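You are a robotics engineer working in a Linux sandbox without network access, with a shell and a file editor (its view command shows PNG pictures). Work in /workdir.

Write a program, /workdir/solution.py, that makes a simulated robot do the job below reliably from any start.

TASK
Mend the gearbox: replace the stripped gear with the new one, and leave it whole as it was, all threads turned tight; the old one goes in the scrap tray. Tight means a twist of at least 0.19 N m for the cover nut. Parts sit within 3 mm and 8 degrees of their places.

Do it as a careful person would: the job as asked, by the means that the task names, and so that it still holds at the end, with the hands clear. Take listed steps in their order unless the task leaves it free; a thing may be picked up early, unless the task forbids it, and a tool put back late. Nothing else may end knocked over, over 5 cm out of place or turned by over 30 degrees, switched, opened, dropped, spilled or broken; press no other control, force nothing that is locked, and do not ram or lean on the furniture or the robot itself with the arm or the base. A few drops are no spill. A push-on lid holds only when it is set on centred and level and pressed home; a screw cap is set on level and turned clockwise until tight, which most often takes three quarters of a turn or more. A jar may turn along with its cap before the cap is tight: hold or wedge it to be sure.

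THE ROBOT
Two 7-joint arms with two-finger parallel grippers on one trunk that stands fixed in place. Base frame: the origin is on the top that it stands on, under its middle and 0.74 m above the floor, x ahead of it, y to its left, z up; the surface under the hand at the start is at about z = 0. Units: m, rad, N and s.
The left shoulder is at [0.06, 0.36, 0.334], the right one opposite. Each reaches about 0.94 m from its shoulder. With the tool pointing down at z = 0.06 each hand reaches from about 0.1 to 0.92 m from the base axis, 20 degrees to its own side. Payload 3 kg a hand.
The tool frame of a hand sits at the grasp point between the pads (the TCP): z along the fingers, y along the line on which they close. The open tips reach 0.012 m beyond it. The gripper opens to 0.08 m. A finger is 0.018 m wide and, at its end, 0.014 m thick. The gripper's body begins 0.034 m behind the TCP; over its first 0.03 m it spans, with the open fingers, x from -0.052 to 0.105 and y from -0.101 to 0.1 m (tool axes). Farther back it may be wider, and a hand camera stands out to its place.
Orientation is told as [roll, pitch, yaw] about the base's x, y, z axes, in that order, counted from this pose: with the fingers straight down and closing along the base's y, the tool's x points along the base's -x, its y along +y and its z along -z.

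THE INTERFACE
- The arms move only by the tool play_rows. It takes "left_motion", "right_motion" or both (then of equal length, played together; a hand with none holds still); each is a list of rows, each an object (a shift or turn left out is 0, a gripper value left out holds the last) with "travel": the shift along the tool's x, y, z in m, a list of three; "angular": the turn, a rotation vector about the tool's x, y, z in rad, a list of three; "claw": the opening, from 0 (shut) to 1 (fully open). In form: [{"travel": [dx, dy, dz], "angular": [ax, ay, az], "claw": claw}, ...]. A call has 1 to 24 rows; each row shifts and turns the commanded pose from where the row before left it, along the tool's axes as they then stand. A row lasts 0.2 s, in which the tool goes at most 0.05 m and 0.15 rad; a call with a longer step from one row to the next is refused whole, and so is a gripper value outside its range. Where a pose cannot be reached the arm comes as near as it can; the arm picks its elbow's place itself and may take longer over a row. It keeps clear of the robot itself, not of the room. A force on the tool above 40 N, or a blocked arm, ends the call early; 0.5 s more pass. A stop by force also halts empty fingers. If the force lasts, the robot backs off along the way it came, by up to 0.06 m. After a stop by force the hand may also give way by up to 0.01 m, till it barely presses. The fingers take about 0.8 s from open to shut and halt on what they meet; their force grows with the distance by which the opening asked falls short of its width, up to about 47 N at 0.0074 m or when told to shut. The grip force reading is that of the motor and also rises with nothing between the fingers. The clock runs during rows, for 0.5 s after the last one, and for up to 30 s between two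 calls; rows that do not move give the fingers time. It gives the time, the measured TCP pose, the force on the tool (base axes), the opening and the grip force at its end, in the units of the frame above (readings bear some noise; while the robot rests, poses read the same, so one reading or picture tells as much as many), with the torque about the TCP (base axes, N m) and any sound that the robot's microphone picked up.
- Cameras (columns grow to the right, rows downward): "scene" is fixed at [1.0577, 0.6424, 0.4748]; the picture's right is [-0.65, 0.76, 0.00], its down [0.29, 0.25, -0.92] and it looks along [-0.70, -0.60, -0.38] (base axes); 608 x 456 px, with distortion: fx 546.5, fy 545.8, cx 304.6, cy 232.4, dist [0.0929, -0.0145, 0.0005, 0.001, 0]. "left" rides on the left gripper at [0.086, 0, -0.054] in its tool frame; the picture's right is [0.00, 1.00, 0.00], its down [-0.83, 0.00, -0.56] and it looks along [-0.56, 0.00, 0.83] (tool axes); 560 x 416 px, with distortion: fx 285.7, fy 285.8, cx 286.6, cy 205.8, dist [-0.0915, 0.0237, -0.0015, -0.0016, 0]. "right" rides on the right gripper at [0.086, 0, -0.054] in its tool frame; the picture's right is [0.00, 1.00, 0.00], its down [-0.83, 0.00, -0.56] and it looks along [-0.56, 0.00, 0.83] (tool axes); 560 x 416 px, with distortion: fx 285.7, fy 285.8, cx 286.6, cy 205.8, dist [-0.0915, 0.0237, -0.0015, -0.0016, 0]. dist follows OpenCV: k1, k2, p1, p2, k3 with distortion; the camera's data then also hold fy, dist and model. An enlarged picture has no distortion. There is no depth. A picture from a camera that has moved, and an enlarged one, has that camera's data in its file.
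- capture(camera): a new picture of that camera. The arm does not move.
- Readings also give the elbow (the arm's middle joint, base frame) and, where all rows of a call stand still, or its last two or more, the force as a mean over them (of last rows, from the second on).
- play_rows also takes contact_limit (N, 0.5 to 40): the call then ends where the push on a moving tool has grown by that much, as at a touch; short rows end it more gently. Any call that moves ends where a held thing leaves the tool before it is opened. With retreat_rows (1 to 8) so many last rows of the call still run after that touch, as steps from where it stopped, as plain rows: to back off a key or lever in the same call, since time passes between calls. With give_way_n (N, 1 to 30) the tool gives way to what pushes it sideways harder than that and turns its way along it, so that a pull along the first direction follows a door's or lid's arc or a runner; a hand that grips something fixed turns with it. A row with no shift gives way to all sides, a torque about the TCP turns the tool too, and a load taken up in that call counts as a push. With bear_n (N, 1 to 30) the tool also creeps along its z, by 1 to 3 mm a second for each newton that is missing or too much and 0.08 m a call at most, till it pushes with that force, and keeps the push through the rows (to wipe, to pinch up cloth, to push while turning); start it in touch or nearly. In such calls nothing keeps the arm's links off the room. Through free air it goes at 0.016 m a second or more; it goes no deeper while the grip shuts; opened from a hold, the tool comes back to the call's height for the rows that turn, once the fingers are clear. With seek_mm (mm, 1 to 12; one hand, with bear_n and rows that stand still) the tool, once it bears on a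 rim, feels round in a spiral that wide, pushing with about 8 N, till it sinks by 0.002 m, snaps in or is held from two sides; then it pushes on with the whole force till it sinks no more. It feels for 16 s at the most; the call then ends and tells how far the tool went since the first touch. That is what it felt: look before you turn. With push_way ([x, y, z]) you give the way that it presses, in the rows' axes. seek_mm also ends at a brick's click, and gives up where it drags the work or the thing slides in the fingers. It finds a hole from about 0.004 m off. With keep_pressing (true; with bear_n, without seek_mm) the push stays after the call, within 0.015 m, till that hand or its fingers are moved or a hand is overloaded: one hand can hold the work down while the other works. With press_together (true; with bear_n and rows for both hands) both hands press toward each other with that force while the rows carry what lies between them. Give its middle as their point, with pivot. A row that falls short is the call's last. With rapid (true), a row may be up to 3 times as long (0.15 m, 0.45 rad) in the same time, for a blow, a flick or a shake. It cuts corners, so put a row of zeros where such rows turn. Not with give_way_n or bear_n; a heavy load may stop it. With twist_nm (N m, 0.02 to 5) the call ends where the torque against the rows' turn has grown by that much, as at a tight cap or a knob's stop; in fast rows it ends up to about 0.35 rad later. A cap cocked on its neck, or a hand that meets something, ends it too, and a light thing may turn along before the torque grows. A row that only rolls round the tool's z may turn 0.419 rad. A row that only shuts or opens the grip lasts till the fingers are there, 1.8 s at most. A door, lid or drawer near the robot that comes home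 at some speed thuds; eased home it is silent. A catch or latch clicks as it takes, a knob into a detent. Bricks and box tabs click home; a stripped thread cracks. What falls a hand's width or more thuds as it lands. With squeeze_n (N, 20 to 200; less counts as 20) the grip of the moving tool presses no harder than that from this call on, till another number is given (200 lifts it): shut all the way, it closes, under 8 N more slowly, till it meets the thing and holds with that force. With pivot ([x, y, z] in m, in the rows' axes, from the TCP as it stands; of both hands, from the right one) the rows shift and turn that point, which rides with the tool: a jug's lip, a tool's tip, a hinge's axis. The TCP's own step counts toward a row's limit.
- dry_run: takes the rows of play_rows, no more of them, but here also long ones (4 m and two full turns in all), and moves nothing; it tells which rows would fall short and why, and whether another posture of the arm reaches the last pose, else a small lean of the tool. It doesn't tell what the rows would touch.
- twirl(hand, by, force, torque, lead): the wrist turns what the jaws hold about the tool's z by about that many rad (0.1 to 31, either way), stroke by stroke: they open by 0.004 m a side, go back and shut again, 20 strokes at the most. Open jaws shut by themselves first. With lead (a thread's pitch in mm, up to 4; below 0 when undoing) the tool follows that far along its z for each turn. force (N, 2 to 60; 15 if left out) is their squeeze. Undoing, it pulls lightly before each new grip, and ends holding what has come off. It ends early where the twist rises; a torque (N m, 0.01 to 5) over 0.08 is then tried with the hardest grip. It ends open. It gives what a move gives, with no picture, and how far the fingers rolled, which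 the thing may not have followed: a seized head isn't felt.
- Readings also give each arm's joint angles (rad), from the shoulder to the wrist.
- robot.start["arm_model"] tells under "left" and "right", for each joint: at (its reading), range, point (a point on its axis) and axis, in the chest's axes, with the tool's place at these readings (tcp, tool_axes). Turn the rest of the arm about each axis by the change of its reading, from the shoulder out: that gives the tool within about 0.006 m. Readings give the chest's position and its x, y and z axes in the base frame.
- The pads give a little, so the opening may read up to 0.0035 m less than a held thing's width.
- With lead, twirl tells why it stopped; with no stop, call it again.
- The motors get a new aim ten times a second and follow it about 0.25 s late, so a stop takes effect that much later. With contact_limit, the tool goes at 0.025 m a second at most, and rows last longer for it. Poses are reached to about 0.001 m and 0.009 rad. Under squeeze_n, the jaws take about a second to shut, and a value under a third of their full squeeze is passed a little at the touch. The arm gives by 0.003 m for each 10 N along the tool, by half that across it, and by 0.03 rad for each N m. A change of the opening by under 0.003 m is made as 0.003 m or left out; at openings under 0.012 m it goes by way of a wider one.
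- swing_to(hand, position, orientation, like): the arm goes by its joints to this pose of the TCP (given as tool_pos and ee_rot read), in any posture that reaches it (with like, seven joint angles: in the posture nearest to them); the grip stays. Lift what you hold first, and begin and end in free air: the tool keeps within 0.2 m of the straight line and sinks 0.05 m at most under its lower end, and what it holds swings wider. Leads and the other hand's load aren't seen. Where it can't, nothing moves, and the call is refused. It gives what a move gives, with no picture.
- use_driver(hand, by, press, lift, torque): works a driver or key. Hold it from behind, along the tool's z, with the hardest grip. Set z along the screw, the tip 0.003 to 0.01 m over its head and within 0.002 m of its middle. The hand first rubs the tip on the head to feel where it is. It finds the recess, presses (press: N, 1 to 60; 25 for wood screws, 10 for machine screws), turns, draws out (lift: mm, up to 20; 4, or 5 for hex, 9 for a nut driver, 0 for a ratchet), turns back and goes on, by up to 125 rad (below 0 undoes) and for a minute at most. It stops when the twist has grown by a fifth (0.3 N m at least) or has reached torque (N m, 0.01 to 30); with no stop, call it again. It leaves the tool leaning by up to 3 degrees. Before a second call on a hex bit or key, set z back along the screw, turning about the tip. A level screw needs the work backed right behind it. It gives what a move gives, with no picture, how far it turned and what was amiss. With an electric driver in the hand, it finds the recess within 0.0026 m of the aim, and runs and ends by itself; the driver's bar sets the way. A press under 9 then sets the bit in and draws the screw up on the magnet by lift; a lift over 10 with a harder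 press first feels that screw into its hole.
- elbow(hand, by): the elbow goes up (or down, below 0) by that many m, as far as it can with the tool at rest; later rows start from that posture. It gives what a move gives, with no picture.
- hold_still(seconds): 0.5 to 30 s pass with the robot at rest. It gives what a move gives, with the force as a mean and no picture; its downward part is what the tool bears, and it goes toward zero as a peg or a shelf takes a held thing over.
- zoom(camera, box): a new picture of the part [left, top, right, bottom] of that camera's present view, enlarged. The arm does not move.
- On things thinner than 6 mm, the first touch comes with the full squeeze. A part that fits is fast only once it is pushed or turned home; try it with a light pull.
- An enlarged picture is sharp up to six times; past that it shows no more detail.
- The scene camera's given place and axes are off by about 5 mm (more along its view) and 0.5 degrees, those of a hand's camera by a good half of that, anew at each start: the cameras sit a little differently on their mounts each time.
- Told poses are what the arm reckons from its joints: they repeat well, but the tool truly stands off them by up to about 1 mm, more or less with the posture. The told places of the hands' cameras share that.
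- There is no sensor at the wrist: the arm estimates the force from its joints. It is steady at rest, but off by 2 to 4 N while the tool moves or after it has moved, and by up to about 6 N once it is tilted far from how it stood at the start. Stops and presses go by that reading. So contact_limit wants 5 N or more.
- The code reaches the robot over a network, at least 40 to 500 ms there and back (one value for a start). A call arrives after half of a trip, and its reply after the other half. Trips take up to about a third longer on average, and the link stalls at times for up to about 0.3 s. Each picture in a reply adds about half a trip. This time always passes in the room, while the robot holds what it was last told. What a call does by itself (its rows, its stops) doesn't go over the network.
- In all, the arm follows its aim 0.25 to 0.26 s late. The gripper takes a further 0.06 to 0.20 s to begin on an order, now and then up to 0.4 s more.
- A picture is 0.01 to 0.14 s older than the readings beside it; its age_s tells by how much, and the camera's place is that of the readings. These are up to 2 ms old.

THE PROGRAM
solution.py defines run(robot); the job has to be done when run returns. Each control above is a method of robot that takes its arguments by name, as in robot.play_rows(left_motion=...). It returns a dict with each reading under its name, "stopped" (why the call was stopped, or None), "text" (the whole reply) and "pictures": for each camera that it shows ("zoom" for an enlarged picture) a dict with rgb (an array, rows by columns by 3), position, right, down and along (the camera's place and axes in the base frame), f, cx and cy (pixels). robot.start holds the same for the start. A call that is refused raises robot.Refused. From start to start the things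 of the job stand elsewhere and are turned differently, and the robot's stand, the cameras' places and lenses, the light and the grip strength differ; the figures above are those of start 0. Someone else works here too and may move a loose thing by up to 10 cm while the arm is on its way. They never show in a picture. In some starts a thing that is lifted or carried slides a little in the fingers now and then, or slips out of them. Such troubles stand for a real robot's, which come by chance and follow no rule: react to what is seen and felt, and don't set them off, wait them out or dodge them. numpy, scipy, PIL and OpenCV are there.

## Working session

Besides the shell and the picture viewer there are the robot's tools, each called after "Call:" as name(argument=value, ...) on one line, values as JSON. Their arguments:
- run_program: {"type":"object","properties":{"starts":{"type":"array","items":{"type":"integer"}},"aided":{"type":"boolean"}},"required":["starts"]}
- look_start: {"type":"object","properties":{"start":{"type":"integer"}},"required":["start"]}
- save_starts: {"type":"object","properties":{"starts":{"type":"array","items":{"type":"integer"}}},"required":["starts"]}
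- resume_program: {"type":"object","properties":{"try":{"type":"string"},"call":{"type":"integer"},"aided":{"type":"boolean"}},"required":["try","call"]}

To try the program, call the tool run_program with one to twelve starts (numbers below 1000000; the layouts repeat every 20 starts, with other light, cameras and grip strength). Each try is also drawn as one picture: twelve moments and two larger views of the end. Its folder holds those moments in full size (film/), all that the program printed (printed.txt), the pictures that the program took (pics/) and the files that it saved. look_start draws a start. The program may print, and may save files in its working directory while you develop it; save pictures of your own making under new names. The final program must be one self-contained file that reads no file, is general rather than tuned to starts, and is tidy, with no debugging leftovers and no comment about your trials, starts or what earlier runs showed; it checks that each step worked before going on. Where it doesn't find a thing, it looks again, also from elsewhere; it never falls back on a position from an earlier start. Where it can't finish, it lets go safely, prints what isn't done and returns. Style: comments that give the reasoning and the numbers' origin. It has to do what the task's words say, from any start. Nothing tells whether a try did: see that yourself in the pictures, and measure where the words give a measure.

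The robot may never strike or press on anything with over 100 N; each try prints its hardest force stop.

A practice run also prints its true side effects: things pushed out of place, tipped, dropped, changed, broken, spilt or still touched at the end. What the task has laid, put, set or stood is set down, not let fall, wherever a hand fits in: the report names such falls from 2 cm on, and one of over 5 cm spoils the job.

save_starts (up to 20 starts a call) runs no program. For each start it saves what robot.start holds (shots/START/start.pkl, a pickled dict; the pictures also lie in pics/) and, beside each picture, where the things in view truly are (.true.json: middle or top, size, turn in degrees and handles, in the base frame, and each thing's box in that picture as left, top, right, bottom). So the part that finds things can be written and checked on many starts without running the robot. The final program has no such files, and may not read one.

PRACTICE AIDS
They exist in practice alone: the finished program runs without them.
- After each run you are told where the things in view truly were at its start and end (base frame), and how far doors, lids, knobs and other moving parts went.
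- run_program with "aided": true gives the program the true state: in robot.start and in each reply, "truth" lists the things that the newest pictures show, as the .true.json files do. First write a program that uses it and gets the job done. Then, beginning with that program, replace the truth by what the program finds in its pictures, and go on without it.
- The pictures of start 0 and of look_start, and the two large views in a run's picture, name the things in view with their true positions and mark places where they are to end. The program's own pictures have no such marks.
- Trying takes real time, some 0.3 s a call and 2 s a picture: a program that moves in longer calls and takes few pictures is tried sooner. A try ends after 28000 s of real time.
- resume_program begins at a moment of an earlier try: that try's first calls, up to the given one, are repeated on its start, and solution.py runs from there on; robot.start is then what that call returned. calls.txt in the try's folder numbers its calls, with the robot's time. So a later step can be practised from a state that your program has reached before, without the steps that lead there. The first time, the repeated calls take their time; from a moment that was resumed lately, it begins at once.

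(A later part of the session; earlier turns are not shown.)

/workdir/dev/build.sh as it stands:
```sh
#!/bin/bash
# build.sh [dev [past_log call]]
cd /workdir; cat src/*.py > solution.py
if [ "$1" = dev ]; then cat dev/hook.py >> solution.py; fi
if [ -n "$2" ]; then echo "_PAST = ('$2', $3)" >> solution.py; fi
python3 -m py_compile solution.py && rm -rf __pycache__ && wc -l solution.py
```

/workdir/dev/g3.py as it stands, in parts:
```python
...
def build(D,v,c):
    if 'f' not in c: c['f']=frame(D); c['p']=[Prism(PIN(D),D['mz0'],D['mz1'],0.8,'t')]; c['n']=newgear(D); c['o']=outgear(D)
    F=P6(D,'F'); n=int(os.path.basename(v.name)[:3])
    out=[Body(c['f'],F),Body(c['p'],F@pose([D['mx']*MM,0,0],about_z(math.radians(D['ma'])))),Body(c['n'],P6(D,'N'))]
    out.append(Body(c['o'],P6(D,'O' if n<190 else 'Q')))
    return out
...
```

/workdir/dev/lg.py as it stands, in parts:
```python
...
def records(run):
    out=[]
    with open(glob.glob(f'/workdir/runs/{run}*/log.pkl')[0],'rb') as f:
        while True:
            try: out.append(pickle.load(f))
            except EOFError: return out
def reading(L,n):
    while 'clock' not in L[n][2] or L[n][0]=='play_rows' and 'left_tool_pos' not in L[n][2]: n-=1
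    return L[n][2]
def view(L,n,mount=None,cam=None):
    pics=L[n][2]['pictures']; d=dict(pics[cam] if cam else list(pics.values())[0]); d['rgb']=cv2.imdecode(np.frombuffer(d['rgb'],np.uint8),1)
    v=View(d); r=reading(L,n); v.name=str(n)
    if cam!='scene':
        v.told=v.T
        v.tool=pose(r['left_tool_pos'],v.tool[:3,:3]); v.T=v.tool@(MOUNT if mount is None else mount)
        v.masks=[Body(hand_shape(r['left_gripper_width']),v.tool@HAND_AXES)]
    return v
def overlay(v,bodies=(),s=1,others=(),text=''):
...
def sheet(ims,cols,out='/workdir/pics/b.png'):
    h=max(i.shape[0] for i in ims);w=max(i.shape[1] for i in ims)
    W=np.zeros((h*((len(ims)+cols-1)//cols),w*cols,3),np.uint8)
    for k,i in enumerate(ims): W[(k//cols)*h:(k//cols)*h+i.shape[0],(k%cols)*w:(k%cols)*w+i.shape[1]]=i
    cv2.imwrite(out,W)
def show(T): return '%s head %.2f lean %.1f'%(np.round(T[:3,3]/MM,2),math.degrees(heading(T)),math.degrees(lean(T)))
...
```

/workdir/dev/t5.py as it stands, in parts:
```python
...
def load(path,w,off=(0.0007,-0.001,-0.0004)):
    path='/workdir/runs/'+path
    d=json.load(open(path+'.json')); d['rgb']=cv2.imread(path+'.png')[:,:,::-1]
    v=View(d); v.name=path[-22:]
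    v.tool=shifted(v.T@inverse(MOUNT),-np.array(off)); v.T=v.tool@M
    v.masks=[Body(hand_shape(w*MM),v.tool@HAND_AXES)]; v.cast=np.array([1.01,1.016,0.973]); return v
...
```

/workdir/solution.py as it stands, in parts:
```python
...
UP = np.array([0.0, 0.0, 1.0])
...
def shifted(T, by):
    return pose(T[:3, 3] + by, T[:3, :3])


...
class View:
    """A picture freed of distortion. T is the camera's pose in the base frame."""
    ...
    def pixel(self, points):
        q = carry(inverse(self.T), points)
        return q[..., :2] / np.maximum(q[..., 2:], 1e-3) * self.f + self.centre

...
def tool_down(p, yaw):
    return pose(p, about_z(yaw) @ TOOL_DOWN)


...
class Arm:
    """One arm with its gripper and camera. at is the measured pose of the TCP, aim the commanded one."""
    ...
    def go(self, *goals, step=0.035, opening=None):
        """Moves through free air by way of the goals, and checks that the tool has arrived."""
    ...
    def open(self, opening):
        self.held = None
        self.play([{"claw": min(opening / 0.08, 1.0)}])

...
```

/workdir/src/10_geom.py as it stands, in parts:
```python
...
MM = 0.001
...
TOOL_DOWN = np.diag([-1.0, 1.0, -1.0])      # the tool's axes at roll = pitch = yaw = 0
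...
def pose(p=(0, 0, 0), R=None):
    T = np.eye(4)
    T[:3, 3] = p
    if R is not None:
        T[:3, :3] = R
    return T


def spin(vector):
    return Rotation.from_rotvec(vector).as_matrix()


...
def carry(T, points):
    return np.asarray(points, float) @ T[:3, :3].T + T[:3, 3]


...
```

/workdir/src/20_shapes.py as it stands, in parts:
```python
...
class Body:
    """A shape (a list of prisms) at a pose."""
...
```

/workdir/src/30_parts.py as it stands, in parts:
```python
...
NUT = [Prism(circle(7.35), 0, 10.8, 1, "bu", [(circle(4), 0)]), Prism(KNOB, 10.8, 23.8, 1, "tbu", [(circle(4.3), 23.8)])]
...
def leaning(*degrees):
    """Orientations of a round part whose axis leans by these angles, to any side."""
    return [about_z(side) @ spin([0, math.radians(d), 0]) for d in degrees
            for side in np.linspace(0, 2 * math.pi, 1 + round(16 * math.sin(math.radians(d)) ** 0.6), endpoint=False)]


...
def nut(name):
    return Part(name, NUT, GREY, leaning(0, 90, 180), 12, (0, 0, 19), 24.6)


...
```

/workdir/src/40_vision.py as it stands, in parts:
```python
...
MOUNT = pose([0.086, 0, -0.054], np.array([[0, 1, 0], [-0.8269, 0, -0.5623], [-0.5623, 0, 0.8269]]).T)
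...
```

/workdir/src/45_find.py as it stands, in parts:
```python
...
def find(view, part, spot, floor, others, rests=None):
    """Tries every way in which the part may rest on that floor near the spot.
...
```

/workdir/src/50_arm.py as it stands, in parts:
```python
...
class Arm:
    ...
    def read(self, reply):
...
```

View /workdir/pics/b.png

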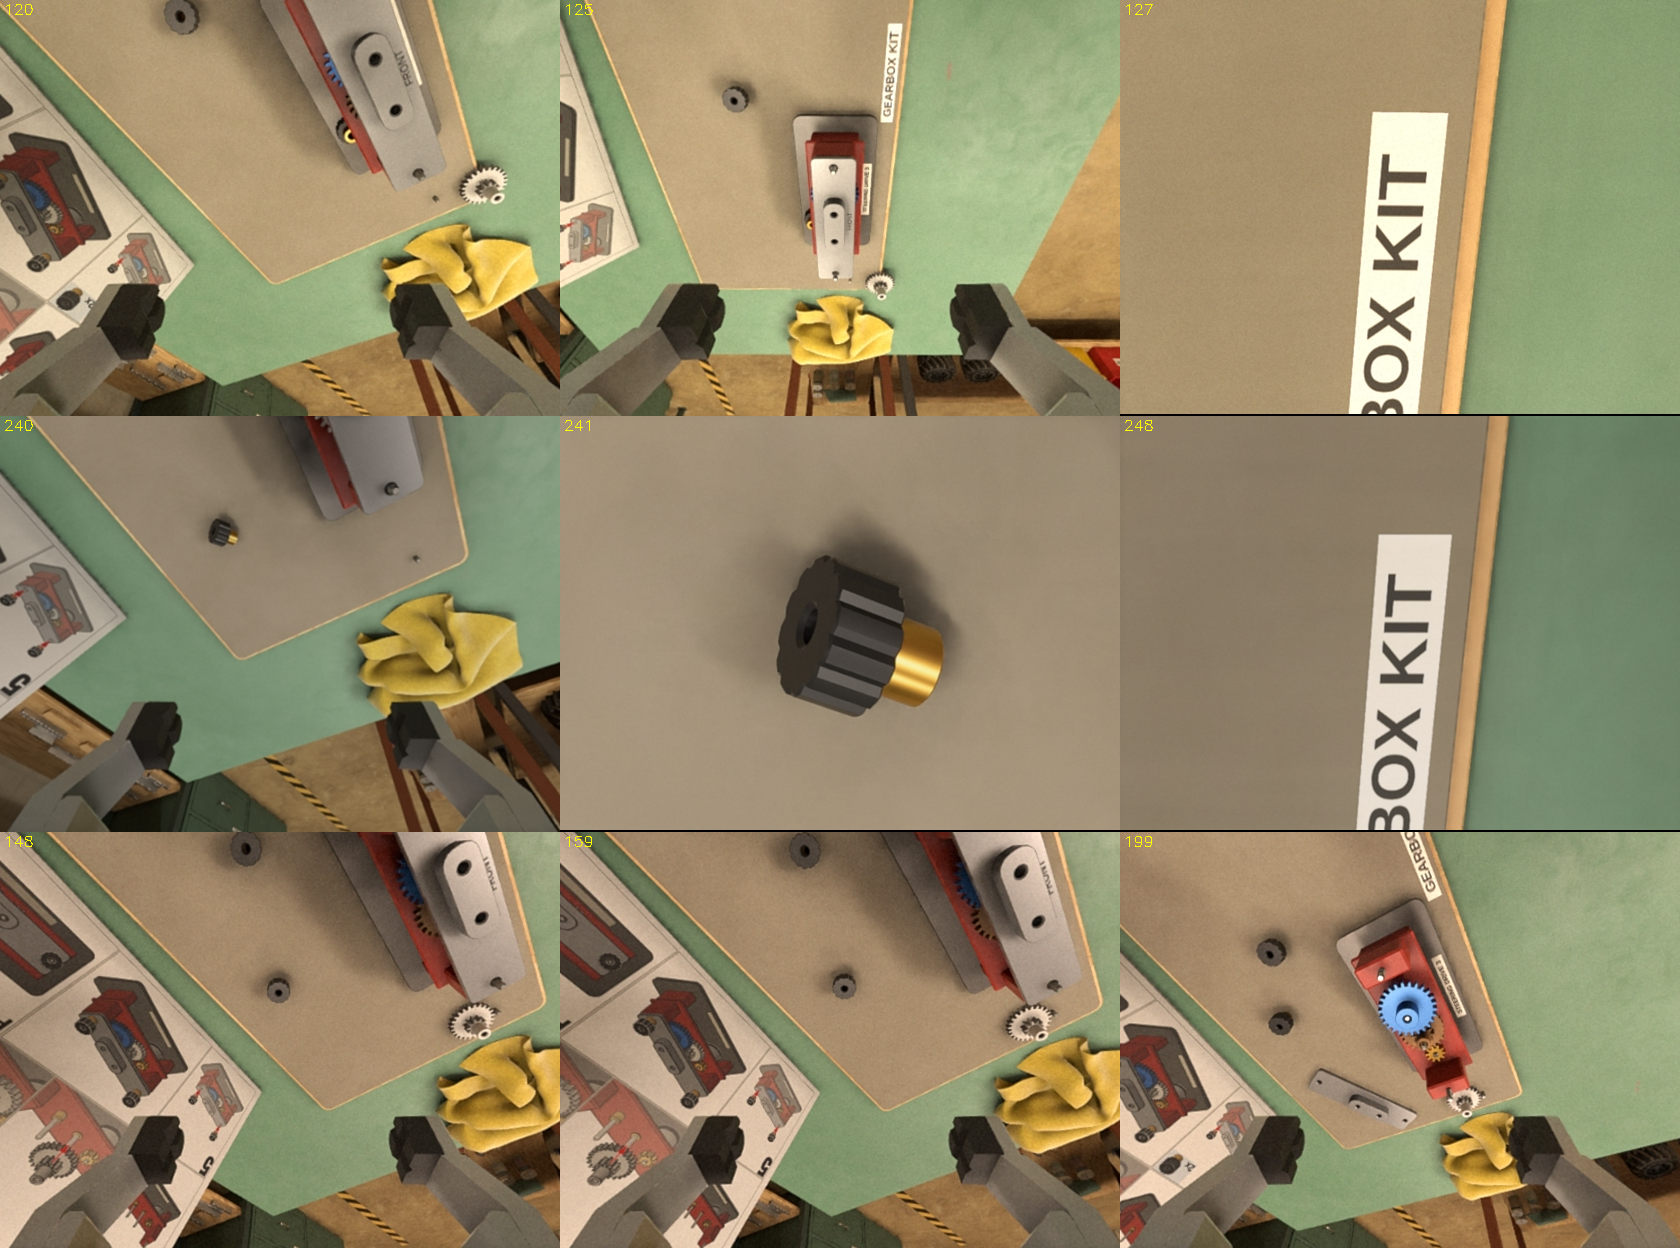

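```bash
cd /workdir; for s in 0 1 3 4 6 7 8 9 10 11 12 13; do echo -n "$s: "; grep "<see_held" runs/013_start$s/log.txt | sed 's/.*see_held \(.\{3\}\).* \([01]\.[0-9]*\) at.*lean \([0-9.]*\) | in tool \[\(.*\)\]/\1 \2 \3 \4/' | awk '{printf "%s(%s l%s %.1f,%.1f) ",$1,$2,$3,$4,$6}'; echo; done; grep -v "unscrew\]" runs/013_start8/log.txt | grep -A22 -m1 "see cover.* 1[01]\.[0-9 ]*\] head.*" >/dev/null; grep "fit_in\]" runs/013_start8/log.txt | cut -c1-150 | tail -5; grep -h "<see .* nut" runs/013_start{0,8,12}/log.txt | grep " 10[0-9]\.[0-9 ]*\] head" | cut -c1-140
```

```text
0: fir(0.76 l0.6 -0.8,19.0) sec(0.78 l0.5 -0.0,18.6) cov(0.60 l0.4 -3.3,19.9) out(0.78 l0.5 -0.0,22.5) str(0.73 l12.1 -0.3,32.2) new(0.79 l0.4 0.1,31.9) out(0.75 l0.5 -0.4,21.8) cov(0.65 l0.8 -4.6,20.3) fir(0.90 l0.6 -1.9,21.1) fir(0.92 l0.6 -0.8,19.0) sec(0.90 l0.5 -1.3,19.7) 
1: fir(0.84 l0.2 -0.0,18.9) sec(0.82 l0.6 -0.0,19.3) cov(0.66 l0.4 -4.3,19.8) out(0.80 l0.7 0.3,22.0) str(0.65 l12.3 -0.4,32.7) new(0.81 l0.3 -5.6,34.1) new(0.84 l0.3 -5.5,34.1) new(0.79 l0.2 -0.3,32.3) out(0.86 l1.1 0.4,21.8) cov(0.66 l0.6 -4.3,22.8) fir(0.92 l0.2 -2.0,20.3) sec(0.91 l0.6 -0.1,19.9) 
3: fir(0.87 l0.1 -0.0,18.9) sec(0.76 l0.5 -0.3,19.3) cov(0.58 l0.9 -3.3,18.7) out(0.74 l0.5 0.1,22.6) str(0.80 l11.7 0.1,32.4) new(0.83 l0.3 0.2,32.5) out(0.87 l0.8 0.1,21.6) cov(0.62 l0.7 -4.3,20.6) fir(0.91 l0.2 -1.4,19.2) sec(0.91 l0.7 -1.1,18.9) 
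4: fir(0.89 l0.4 -0.1,19.0) 
6: fir(0.82 l0.3 -0.8,19.2) sec(0.71 l0.1 -0.4,19.5) cov(0.52 l1.2 -3.9,20.5) out(0.73 l0.7 0.2,22.7) str(0.68 l11.7 -0.9,32.3) new(0.81 l0.1 0.3,32.5) out(0.84 l0.7 -0.5,21.6) cov(0.62 l1.4 -4.8,20.1) fir(0.86 l0.6 -1.3,20.2) sec(0.84 l0.6 -0.3,19.6) 
7: fir(0.83 l0.5 0.1,19.1) sec(0.78 l0.5 -0.0,19.6) cov(0.54 l0.3 -3.9,20.3) out(0.80 l0.6 -0.0,22.9) str(0.64 l11.4 -0.4,32.2) new(0.82 l0.1 0.4,32.1) out(0.83 l0.7 -0.4,21.6) cov(0.57 l0.2 -4.7,19.7) fir(0.89 l0.2 -0.4,19.3) sec(0.92 l0.8 -0.7,19.7) 
8: fir(0.75 l0.5 -0.2,18.9) sec(0.86 l0.8 -0.5,18.9) cov(0.58 l0.7 -4.0,19.4) out(0.84 l0.7 -0.4,21.9) str(0.74 l8.0 -0.1,32.8) new(0.78 l0.2 -0.0,32.2) out(0.89 l0.7 -0.2,22.1) cov(0.46 l2.7 -4.8,22.3) cov(0.64 l2.5 -4.6,24.4) fir(0.90 l0.2 -2.0,20.3) fir(0.89 l0.5 0.4,18.8) fir(0.89 l0.4 -0.4,19.0) sec(0.78 l0.5 -0.4,18.5) 
9: fir(0.74 l0.3 0.2,18.9) sec(0.87 l0.6 0.1,18.5) cov(0.52 l0.3 -4.8,20.3) out(0.81 l0.9 0.1,22.1) str(0.71 l11.8 0.1,32.8) new(0.79 l0.2 0.2,32.2) out(0.74 l0.3 -0.3,22.5) cov(0.54 l1.4 -4.1,20.5) 
10: fir(0.91 l0.5 -0.5,18.9) sec(0.77 l0.4 -0.1,19.1) cov(0.66 l0.7 -4.0,19.8) 
11: fir(0.85 l0.6 -0.4,18.9) sec(0.75 l0.3 -0.3,19.0) cov(0.59 l0.5 -4.2,20.0) out(0.75 l0.5 -0.3,22.4) str(0.71 l11.9 0.1,32.8) new(0.77 l0.5 0.2,32.2) out(0.87 l0.6 -0.2,21.9) cov(0.60 l0.4 -4.5,20.0) fir(0.86 l0.8 -0.3,19.4) sec(0.45 l5.9 9.1,13.2) sec(0.92 l0.9 -0.9,22.8) 
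12: fir(0.89 l0.4 -0.2,19.3) sec(0.77 l0.6 -0.7,19.3) cov(0.57 l0.8 -4.4,20.7) out(0.77 l0.3 0.3,22.0) str(0.80 l11.4 -0.1,32.5) new(0.86 l0.3 -11.6,33.6) new(0.81 l0.3 -11.7,33.7) new(0.81 l0.2 0.1,32.3) out(0.87 l1.0 0.7,22.4) cov(0.59 l0.1 -4.3,19.7) fir(0.87 l0.6 -1.2,19.9) fir(0.84 l1.0 -0.1,19.0) fir(0.86 l0.9 0.1,19.0) sec(0.86 l0.7 -0.9,19.2) 
13: fir(0.88 l0.2 -0.9,18.8) sec(0.76 l0.5 0.7,19.6) cov(0.59 l0.4 -3.9,20.3) 
227 [bring>fit_in] rows 14 conta=6 | t 472 p 636.2 112.3 121.9 r 0.043 0.014 0.004 F 1 1 0 Tz -0.01 w 0.0218 q7 0.314 stopped in row 12 (left hand): t
228 [bring>fit_in] rows 3 | t 473 p 636.3 112.2 122.0 r 0.049 0.016 0.003 F 0 0 1 Tz -0.02 w 0.0218 q7 0.319 
229 [bring>fit_in] rows 6 conta=12 | t 475 p 635.0 112.1 140.2 r 0.051 0.019 0.004 F 1 0 -1 Tz -0.16 w 0.0218 q7 0.328 
234 [bring>fit_in] rows 15 conta=6 | t 483 p 636.0 113.2 120.8 r 0.005 0.018 -0.002 F 3 0 1 Tz 0.15 w 0.0218 q7 0.281 stopped in row 15 (left hand): t
235 [bring>fit_in] rows 3 | t 484 p 635.9 113.2 120.9 r 0.005 0.018 -0.004 F 2 -0 0 Tz 0.16 w 0.0218 q7 0.281 
      refine<see first nut 0.65 at [515.01 114.12 103.52] head 16.9 lean 0.0 | in tool [ 1.2  -0.07 62.18]
      refine<see second nut 0.73 at [663.58 114.02 103.31] head 16.5 lean 0.0 | in tool [ 1.08 -0.17 63.19]
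      refine<see first nut 0.67 at [516.74 113.69 102.79] head -32.8 lean 0.6 | in tool [  0.53 -74.17  61.87]
      refine<see first nut 0.67 at [515.35 113.61 103.66] head -31.1 lean 0.6 | in tool [ 0.75 -0.93 63.64]
      refine<see first nut 0.63 at [516.29 113.1  102.13] head -98.5 lean 0.6 | in tool [  0.03 -74.3   63.32]
      refine<see second nut 0.63 at [663.85 113.63 102.8 ] head -167.0 lean 0.3 | in tool [ 0.57 73.62 62.26]
      refine<see first nut 0.69 at [565.13 114.5  103.34] head 16.6 lean 0.0 | in tool [ 1.21  0.57 62.55]
      refine<see second nut 0.73 at [713.52 114.44 103.14] head 15.5 lean 0.0 | in tool [ 0.11  0.63 62.86]
      refine<see first nut 0.58 at [566.13 114.25 102.6 ] head -68.4 lean 0.1 | in tool [  0.98 -73.95  62.54]
      find<see first nut 0.63 at [566.52 114.7  102.88] head -10.5 lean 0.7 | in tool [  1.43 -73.56  62.26]
      refine<see first nut 0.71 at [565.2  115.17 103.49] head -8.3 lean 0.7 | in tool [ 1.18 -0.49 63.51]
      refine<see first nut 0.65 at [566.49 114.75 102.96] head -158.6 lean 0.3 | in tool [  0.7  -72.95  61.91]
      refine<see first nut 0.70 at [564.93 115.32 103.63] head -154.6 lean 0.3 | in tool [ 1.43 -0.84 63.28]
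      refine<see first nut 0.64 at [565.9  115.03 102.75] head -102.4 lean 0.5 | in tool [  0.78 -73.34  62.62]
      refine<see second nut 0.72 at [713.79 113.89 101.79] head -162.1 lean 0.2 | in tool [-0.14 75.05 62.51]
      refine<see first nut 0.68 at [515.2  113.4  103.37] head 15.1 lean 0.0 | in tool [ 1.14  0.16 62.83]
      refine<see second nut 0.72 at [663.18 113.69 103.36] head 16.6 lean 0.0 | in tool [ 0.51 -0.28 62.54]
      refine<see first nut 0.70 at [515.57 116.18 103.03] head -152.9 lean 0.3 | in tool [  2.88 -74.37  62.33]
      refine<see first nut 0.71 at [514.34 116.72 103.28] head -149.2 lean 0.3 | in tool [ 1.34 -0.69 63.52]
      refine<see first nut 0.57 at [514.7  114.06 102.27] head -100.2 lean 0.5 | in tool [ -1.7  -74.38  62.03]
      find<see first nut 0.66 at [515.04 114.78 103.41] head -161.1 lean 2.2 | in tool [ -0.98 -74.06  60.89]
      refine<see first nut 0.68 at [513.01 114.74 103.43] head -161.5 lean 2.2 | in tool [ 1.9  -1.97 64.57]
      refine<see first nut 0.68 at [514.31 113.94 102.02] head -110.3 lean 0.9 | in tool [ -0.37 -73.93  63.45]
      refine<see second nut 0.54 at [660.24 115.18 105.61] head -130.4 lean 0.4 | in tool [ 2.51 72.74 59.84]
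      find<see second nut 0.67 at [661.88 112.99 102.42] head -157.7 lean 0.7 | in tool [ 0.35 74.39 63.05]
```

```bash
cd /workdir; cat > dev/exp1.py <<'E'
def _run(robot):
    right = Arm(robot, "right"); arm = Arm(robot, "left")
    right.go(shifted(right.aim, UP * (0.45 - right.aim[2, 3])), tool_down([0.45, -0.3, 0.45], 0), step=0.045)
    pic = robot.start["pictures"]["scene"]; v = View(pic)
    p = np.array([0.72, 0.36, 0.36])
    look = math.atan2(*(p - v.T[:3, 3])[1::-1])
    for yaw in (look + math.pi / 2, look + math.pi, look+2*math.pi-0.0001):
        arm.go(tool_down(p, yaw), opening=0.04)
        c = v.pixel(p + [0, 0, 0.05]); 
        robot.capture(camera="scene")
E
cat > dev/mk.sh <<'E'
#!/bin/bash
cd /workdir; dev/build.sh dev >/dev/null; cat "$@" >> solution.py; python3 -m py_compile solution.py && rm -rf __pycache__
E
chmod +x dev/mk.sh; dev/mk.sh dev/exp1.py; python3 - <<'E'
import pickle
s=pickle.load(open('/workdir/shots/0/start.pkl','rb')); import pprint; pprint.pprint(s['arm_model']['left'],width=160)
E
```

```text
{'at': [0.09774, -0.38956, 0.05079, 2.41641, 0.02164, 1.11457, 0.13648],
 'axis': [[0.0, 0.0, -1.0],
          [0.0976, 0.9952, 0.0],
          [0.3779, -0.0371, -0.9251],
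          [0.1443, 0.9894, 0.0193],
          [-0.8894, 0.1211, 0.4409],
          [0.1348, 0.9909, -0.0002],
          [0.0004, 0.0001, 1.0]],
 'point': [[0.06, 0.36, 0.0],
           [0.06, 0.36, 0.0],
           [-0.0594, 0.3717, 0.2924],
           [0.016, 0.3601, 0.3237],
           [0.3933, 0.3069, 0.2284],
           [0.3933, 0.3069, 0.2284],
           [0.4805, 0.2951, 0.1214]],
 'range': [[-2.86234, 2.86234], [-1.72788, 1.72788], [-2.86234, 2.86234], [0.10472, 3.03687], [-2.86234, 2.86234], [-0.57596, 3.12414], [-3.64774, 2.07694]],
 'slides': [False, False, False, False, False, False, False],
 'tcp': [0.4805, 0.2951, 0.0214],
 'tool_axes': [[-1.0, -0.0013, 0.0004], [-0.0013, 1.0, -0.0001], [-0.0004, -0.0001, -1.0]]}
```

Call:
run_program(starts=[0], aided=true)

```text
start 0: the program ran to its end; ended at 16 s after 8 calls; force stops 0; side effects: none; picture: runs/014_start0/film.png
truly, at the start (base frame, m): new gear middle [0.621, 0.221, 0.017], turned -67.0 degrees; output gear middle [0.563, 0.113, 0.083], turned -180.0 degrees; gearbox cover middle [0.59, 0.113, 0.106], turned -180.0 degrees; cover nut middle [0.664, 0.113, 0.114], turned -180.0 degrees; cover nut middle [0.516, 0.113, 0.114], turned -180.0 degrees; stripped gear middle [0.599, 0.111, 0.078], turned -180.0 degrees; scrap tray top [0.16, 0.125, 0.015], turned -180.0 degrees; gearbox leaflet middle [0.459, -0.274, 0.133], turned 179.0 degrees; gearbox frame middle [0.59, 0.113, 0.062], turned -180.0 degrees; gearbox kit board middle [0.45, 0.03, 0.011], turned -180.0 degrees; duster middle [0.939, 0.107, 0.017], its own corners [[0.971, 0.078, 0.001], [0.849, 0.043, 0.004], [0.849, 0.072, 0.001], [0.983, 0.212, 0.002]], 33% lying open
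truly, at the end (base frame, m): new gear middle [0.621, 0.221, 0.017], turned -67.0 degrees; output gear middle [0.563, 0.113, 0.083], turned -180.0 degrees; gearbox cover middle [0.59, 0.113, 0.106], turned -180.0 degrees; cover nut middle [0.664, 0.113, 0.114], turned -180.0 degrees; cover nut middle [0.516, 0.113, 0.114], turned -180.0 degrees; stripped gear middle [0.599, 0.111, 0.078], turned -180.0 degrees; scrap tray top [0.16, 0.125, 0.015], turned -180.0 degrees; gearbox leaflet middle [0.459, -0.274, 0.133], turned 179.0 degrees; gearbox frame middle [0.59, 0.113, 0.062], turned -180.0 degrees
calls 8 cpu 0
```

```bash
cd /workdir; cat > /tmp/a.py <<'E'
exec(open('/workdir/dev/lg.py').read().split("if __name__")[0])
L=records('014_start0'); ims=[]
for n,(name,kw,r) in enumerate(L):
    if name=='capture':
        v=view(L,n,cam='scene'); rd=reading(L,n)
        T=pose(rd['left_tool_pos'],Rotation.from_euler('xyz',rd['left_ee_rot']).as_matrix()@TOOL_DOWN)
        s=3; im=cv2.resize(v.rgb[:,:,::-1],None,fx=s,fy=s,interpolation=cv2.INTER_CUBIC).copy()
        P=lambda q:tuple(((v.pixel(carry(T,np.array(q)*MM))+0.5)*s).astype(int).tolist())
        if len(ims)==0:
            for x in range(-100,121,20): cv2.line(im,P([x,0,20]),P([x,0,-200]),(0,255,255) if x else (0,0,255),1)
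            for z in range(-200,21,20): cv2.line(im,P([-100,0,z]),P([120,0,z]),(0,255,255) if z else (0,0,255),1)
        else:
            for x in range(-120,121,20): cv2.line(im,P([0,x,20]),P([0,x,-200]),(0,255,255) if x else (0,0,255),1)
            for z in range(-200,21,20): cv2.line(im,P([0,-120,z]),P([0,120,z]),(0,255,255) if z else (0,0,255),1)
        c=P([0,0,0]); print(c); ims.append(im[max(0,c[1]-750):c[1]+120,max(0,c[0]-480):c[0]+480])
sheet(ims,2)
E
python3 /tmp/a.py
```

```text
(928, 471)
(926, 470)
(928, 468)
```

View /workdir/pics/b.png

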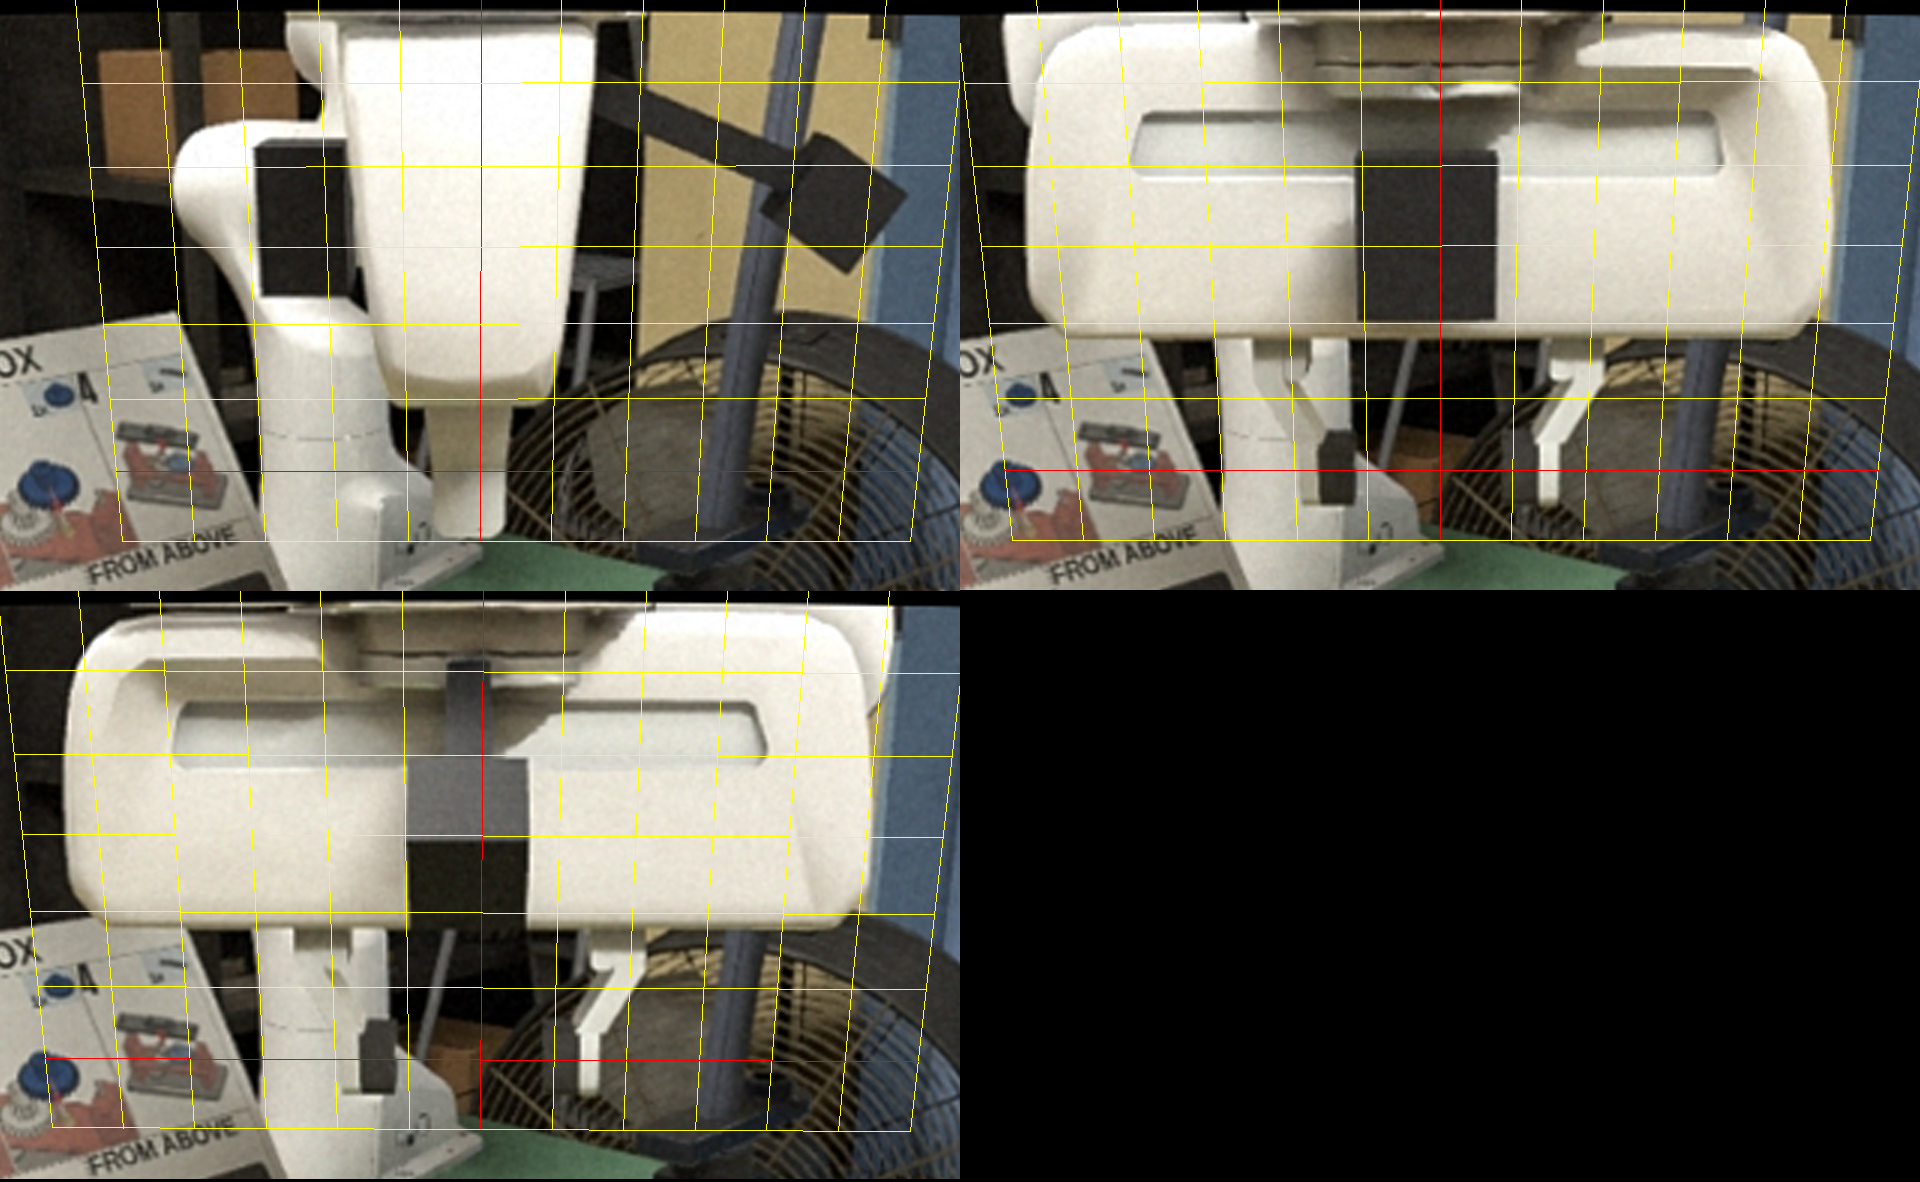

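```bash
cd /workdir; cat > /tmp/a.py <<'E'
exec(open('/workdir/dev/lg.py').read().split("if __name__")[0])
L=records('013_start3'); ims=[]
import re
ns=[int(l.split()[0]) for l in open('/workdir/runs/013_start3/log.txt') if 'inspect>see_frame' in l or 'over_seat>see_frame' in l]
print(ns)
v=view(L,0,cam='scene'); c=v.pixel(np.array([.59,.113,.06])).astype(int)
ims=[cv2.resize(v.rgb[c[1]-69:c[1]+69,c[0]-93:c[0]+93,::-1],(560,416),interpolation=cv2.INTER_CUBIC)]
ims+=[overlay(view(L,n)) for n in ns[:1]+ns[5:8:2]]
sheet(ims,2)
E
python3 /tmp/a.py
```

```text
[172, 186, 195, 205, 213, 222, 230, 239, 290, 300, 346]
```

View /workdir/pics/b.png

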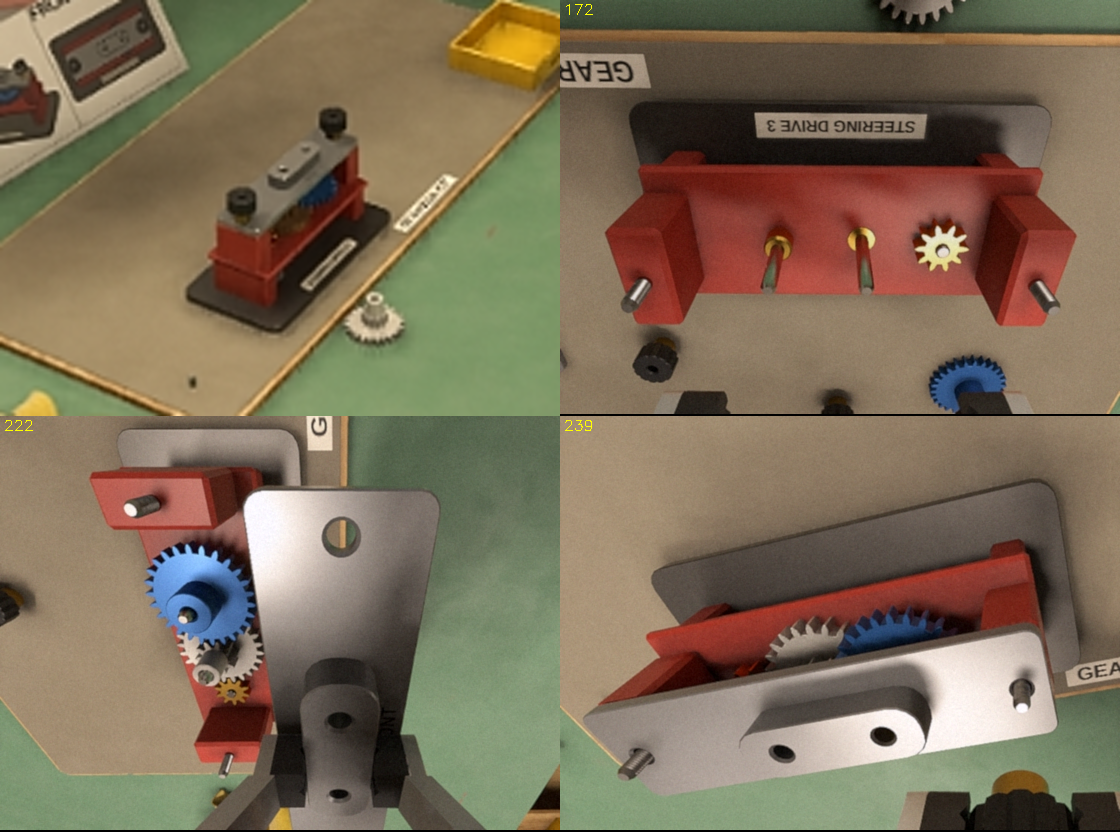

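```bash
cd /workdir; cat >> dev/lg.py <<'E'
E
python3 - <<'E'
s=open('/workdir/dev/lg.py').read()
s=s.replace("if __name__","""import re
def mount_of(run):
    l=[l for l in open(glob.glob(f'/workdir/runs/{run}/log.txt')[0]) if l.strip().startswith('mount')][-1]
    x=[float(a) for a in re.findall(r'-?\\d+\\.\\d*',l)]
    return MOUNT@pose(np.array(x[:3])*MM,spin(x[3:]))
if __name__""")
open('/workdir/dev/lg.py','w').write(s)
E
cat > /tmp/a.py <<'E'
exec(open('/workdir/dev/lg.py').read().split("if __name__")[0])
def st(im,box):
    p=im[box[1]:box[3],box[0]:box[2]].reshape(-1,3).astype(float); s=p/p.sum(1,keepdims=True)
    return np.round(np.median(s,0),3), np.round(s.std(0),3), int(np.median(p.sum(1))/3)
M=records('013_start9'); v=view(M,241,mount_of('013_start9'))
print('brass',st(v.rgb,(340,215,370,280)),'knob',st(v.rgb,(230,150,320,270)),'board',st(v.rgb,(20,20,120,120)))
L=records('013_start4'); w=view(L,120,mount_of('013_start4'))
print('brass',st(w.rgb,(342,130,346,140)),'knob',st(w.rgb,(168,5,178,25)),'board',st(w.rgb,(200,120,280,200)),'plate',st(w.rgb,(320,110,332,125)))
n=nut('n'); t=time.time()
s,T=find(v,n,np.array([.647,-.035,.023]),0.01,[]); print(s,show(T),time.time()-t)
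ims=[overlay(v,[Body(NUT,T)])]
n.rests=leaning(*range(0,181,18)); t=time.time()
s,T=find(v,n,np.array([.647,-.035,.023]),0.01,[]); print(len(n.rests),s,show(T),time.time()-t)
ims+=[overlay(v,[Body(NUT,T)])]
sheet([cv2.resize(i[100:330,170:420],None,fx=3,fy=3,interpolation=cv2.INTER_CUBIC) for i in ims],2)
E
python3 /tmp/a.py
```

```text
brass (array([0.491, 0.363, 0.146]), array([0.052, 0.009, 0.047]), 133) knob (array([0.378, 0.335, 0.287]), array([0.015, 0.004, 0.017]), 46) board (array([0.379, 0.339, 0.282]), array([0.001, 0.001, 0.001]), 142)
brass (array([0.42 , 0.353, 0.222]), array([0.083, 0.024, 0.076]), 82) knob (array([0.375, 0.337, 0.288]), array([0.018, 0.004, 0.016]), 94) board (array([0.397, 0.343, 0.26 ]), array([0.002, 0.002, 0.002]), 153) plate (array([0.377, 0.339, 0.284]), array([0.01 , 0.002, 0.011]), 142)
0.380721197337 [658.74 -59.18  -1.61] head -106.30 lean 108.9 1.2116587162017822
127 0.6918451846593087 [656.33 -28.76  16.92] head -137.22 lean 64.1 1.964153528213501
```

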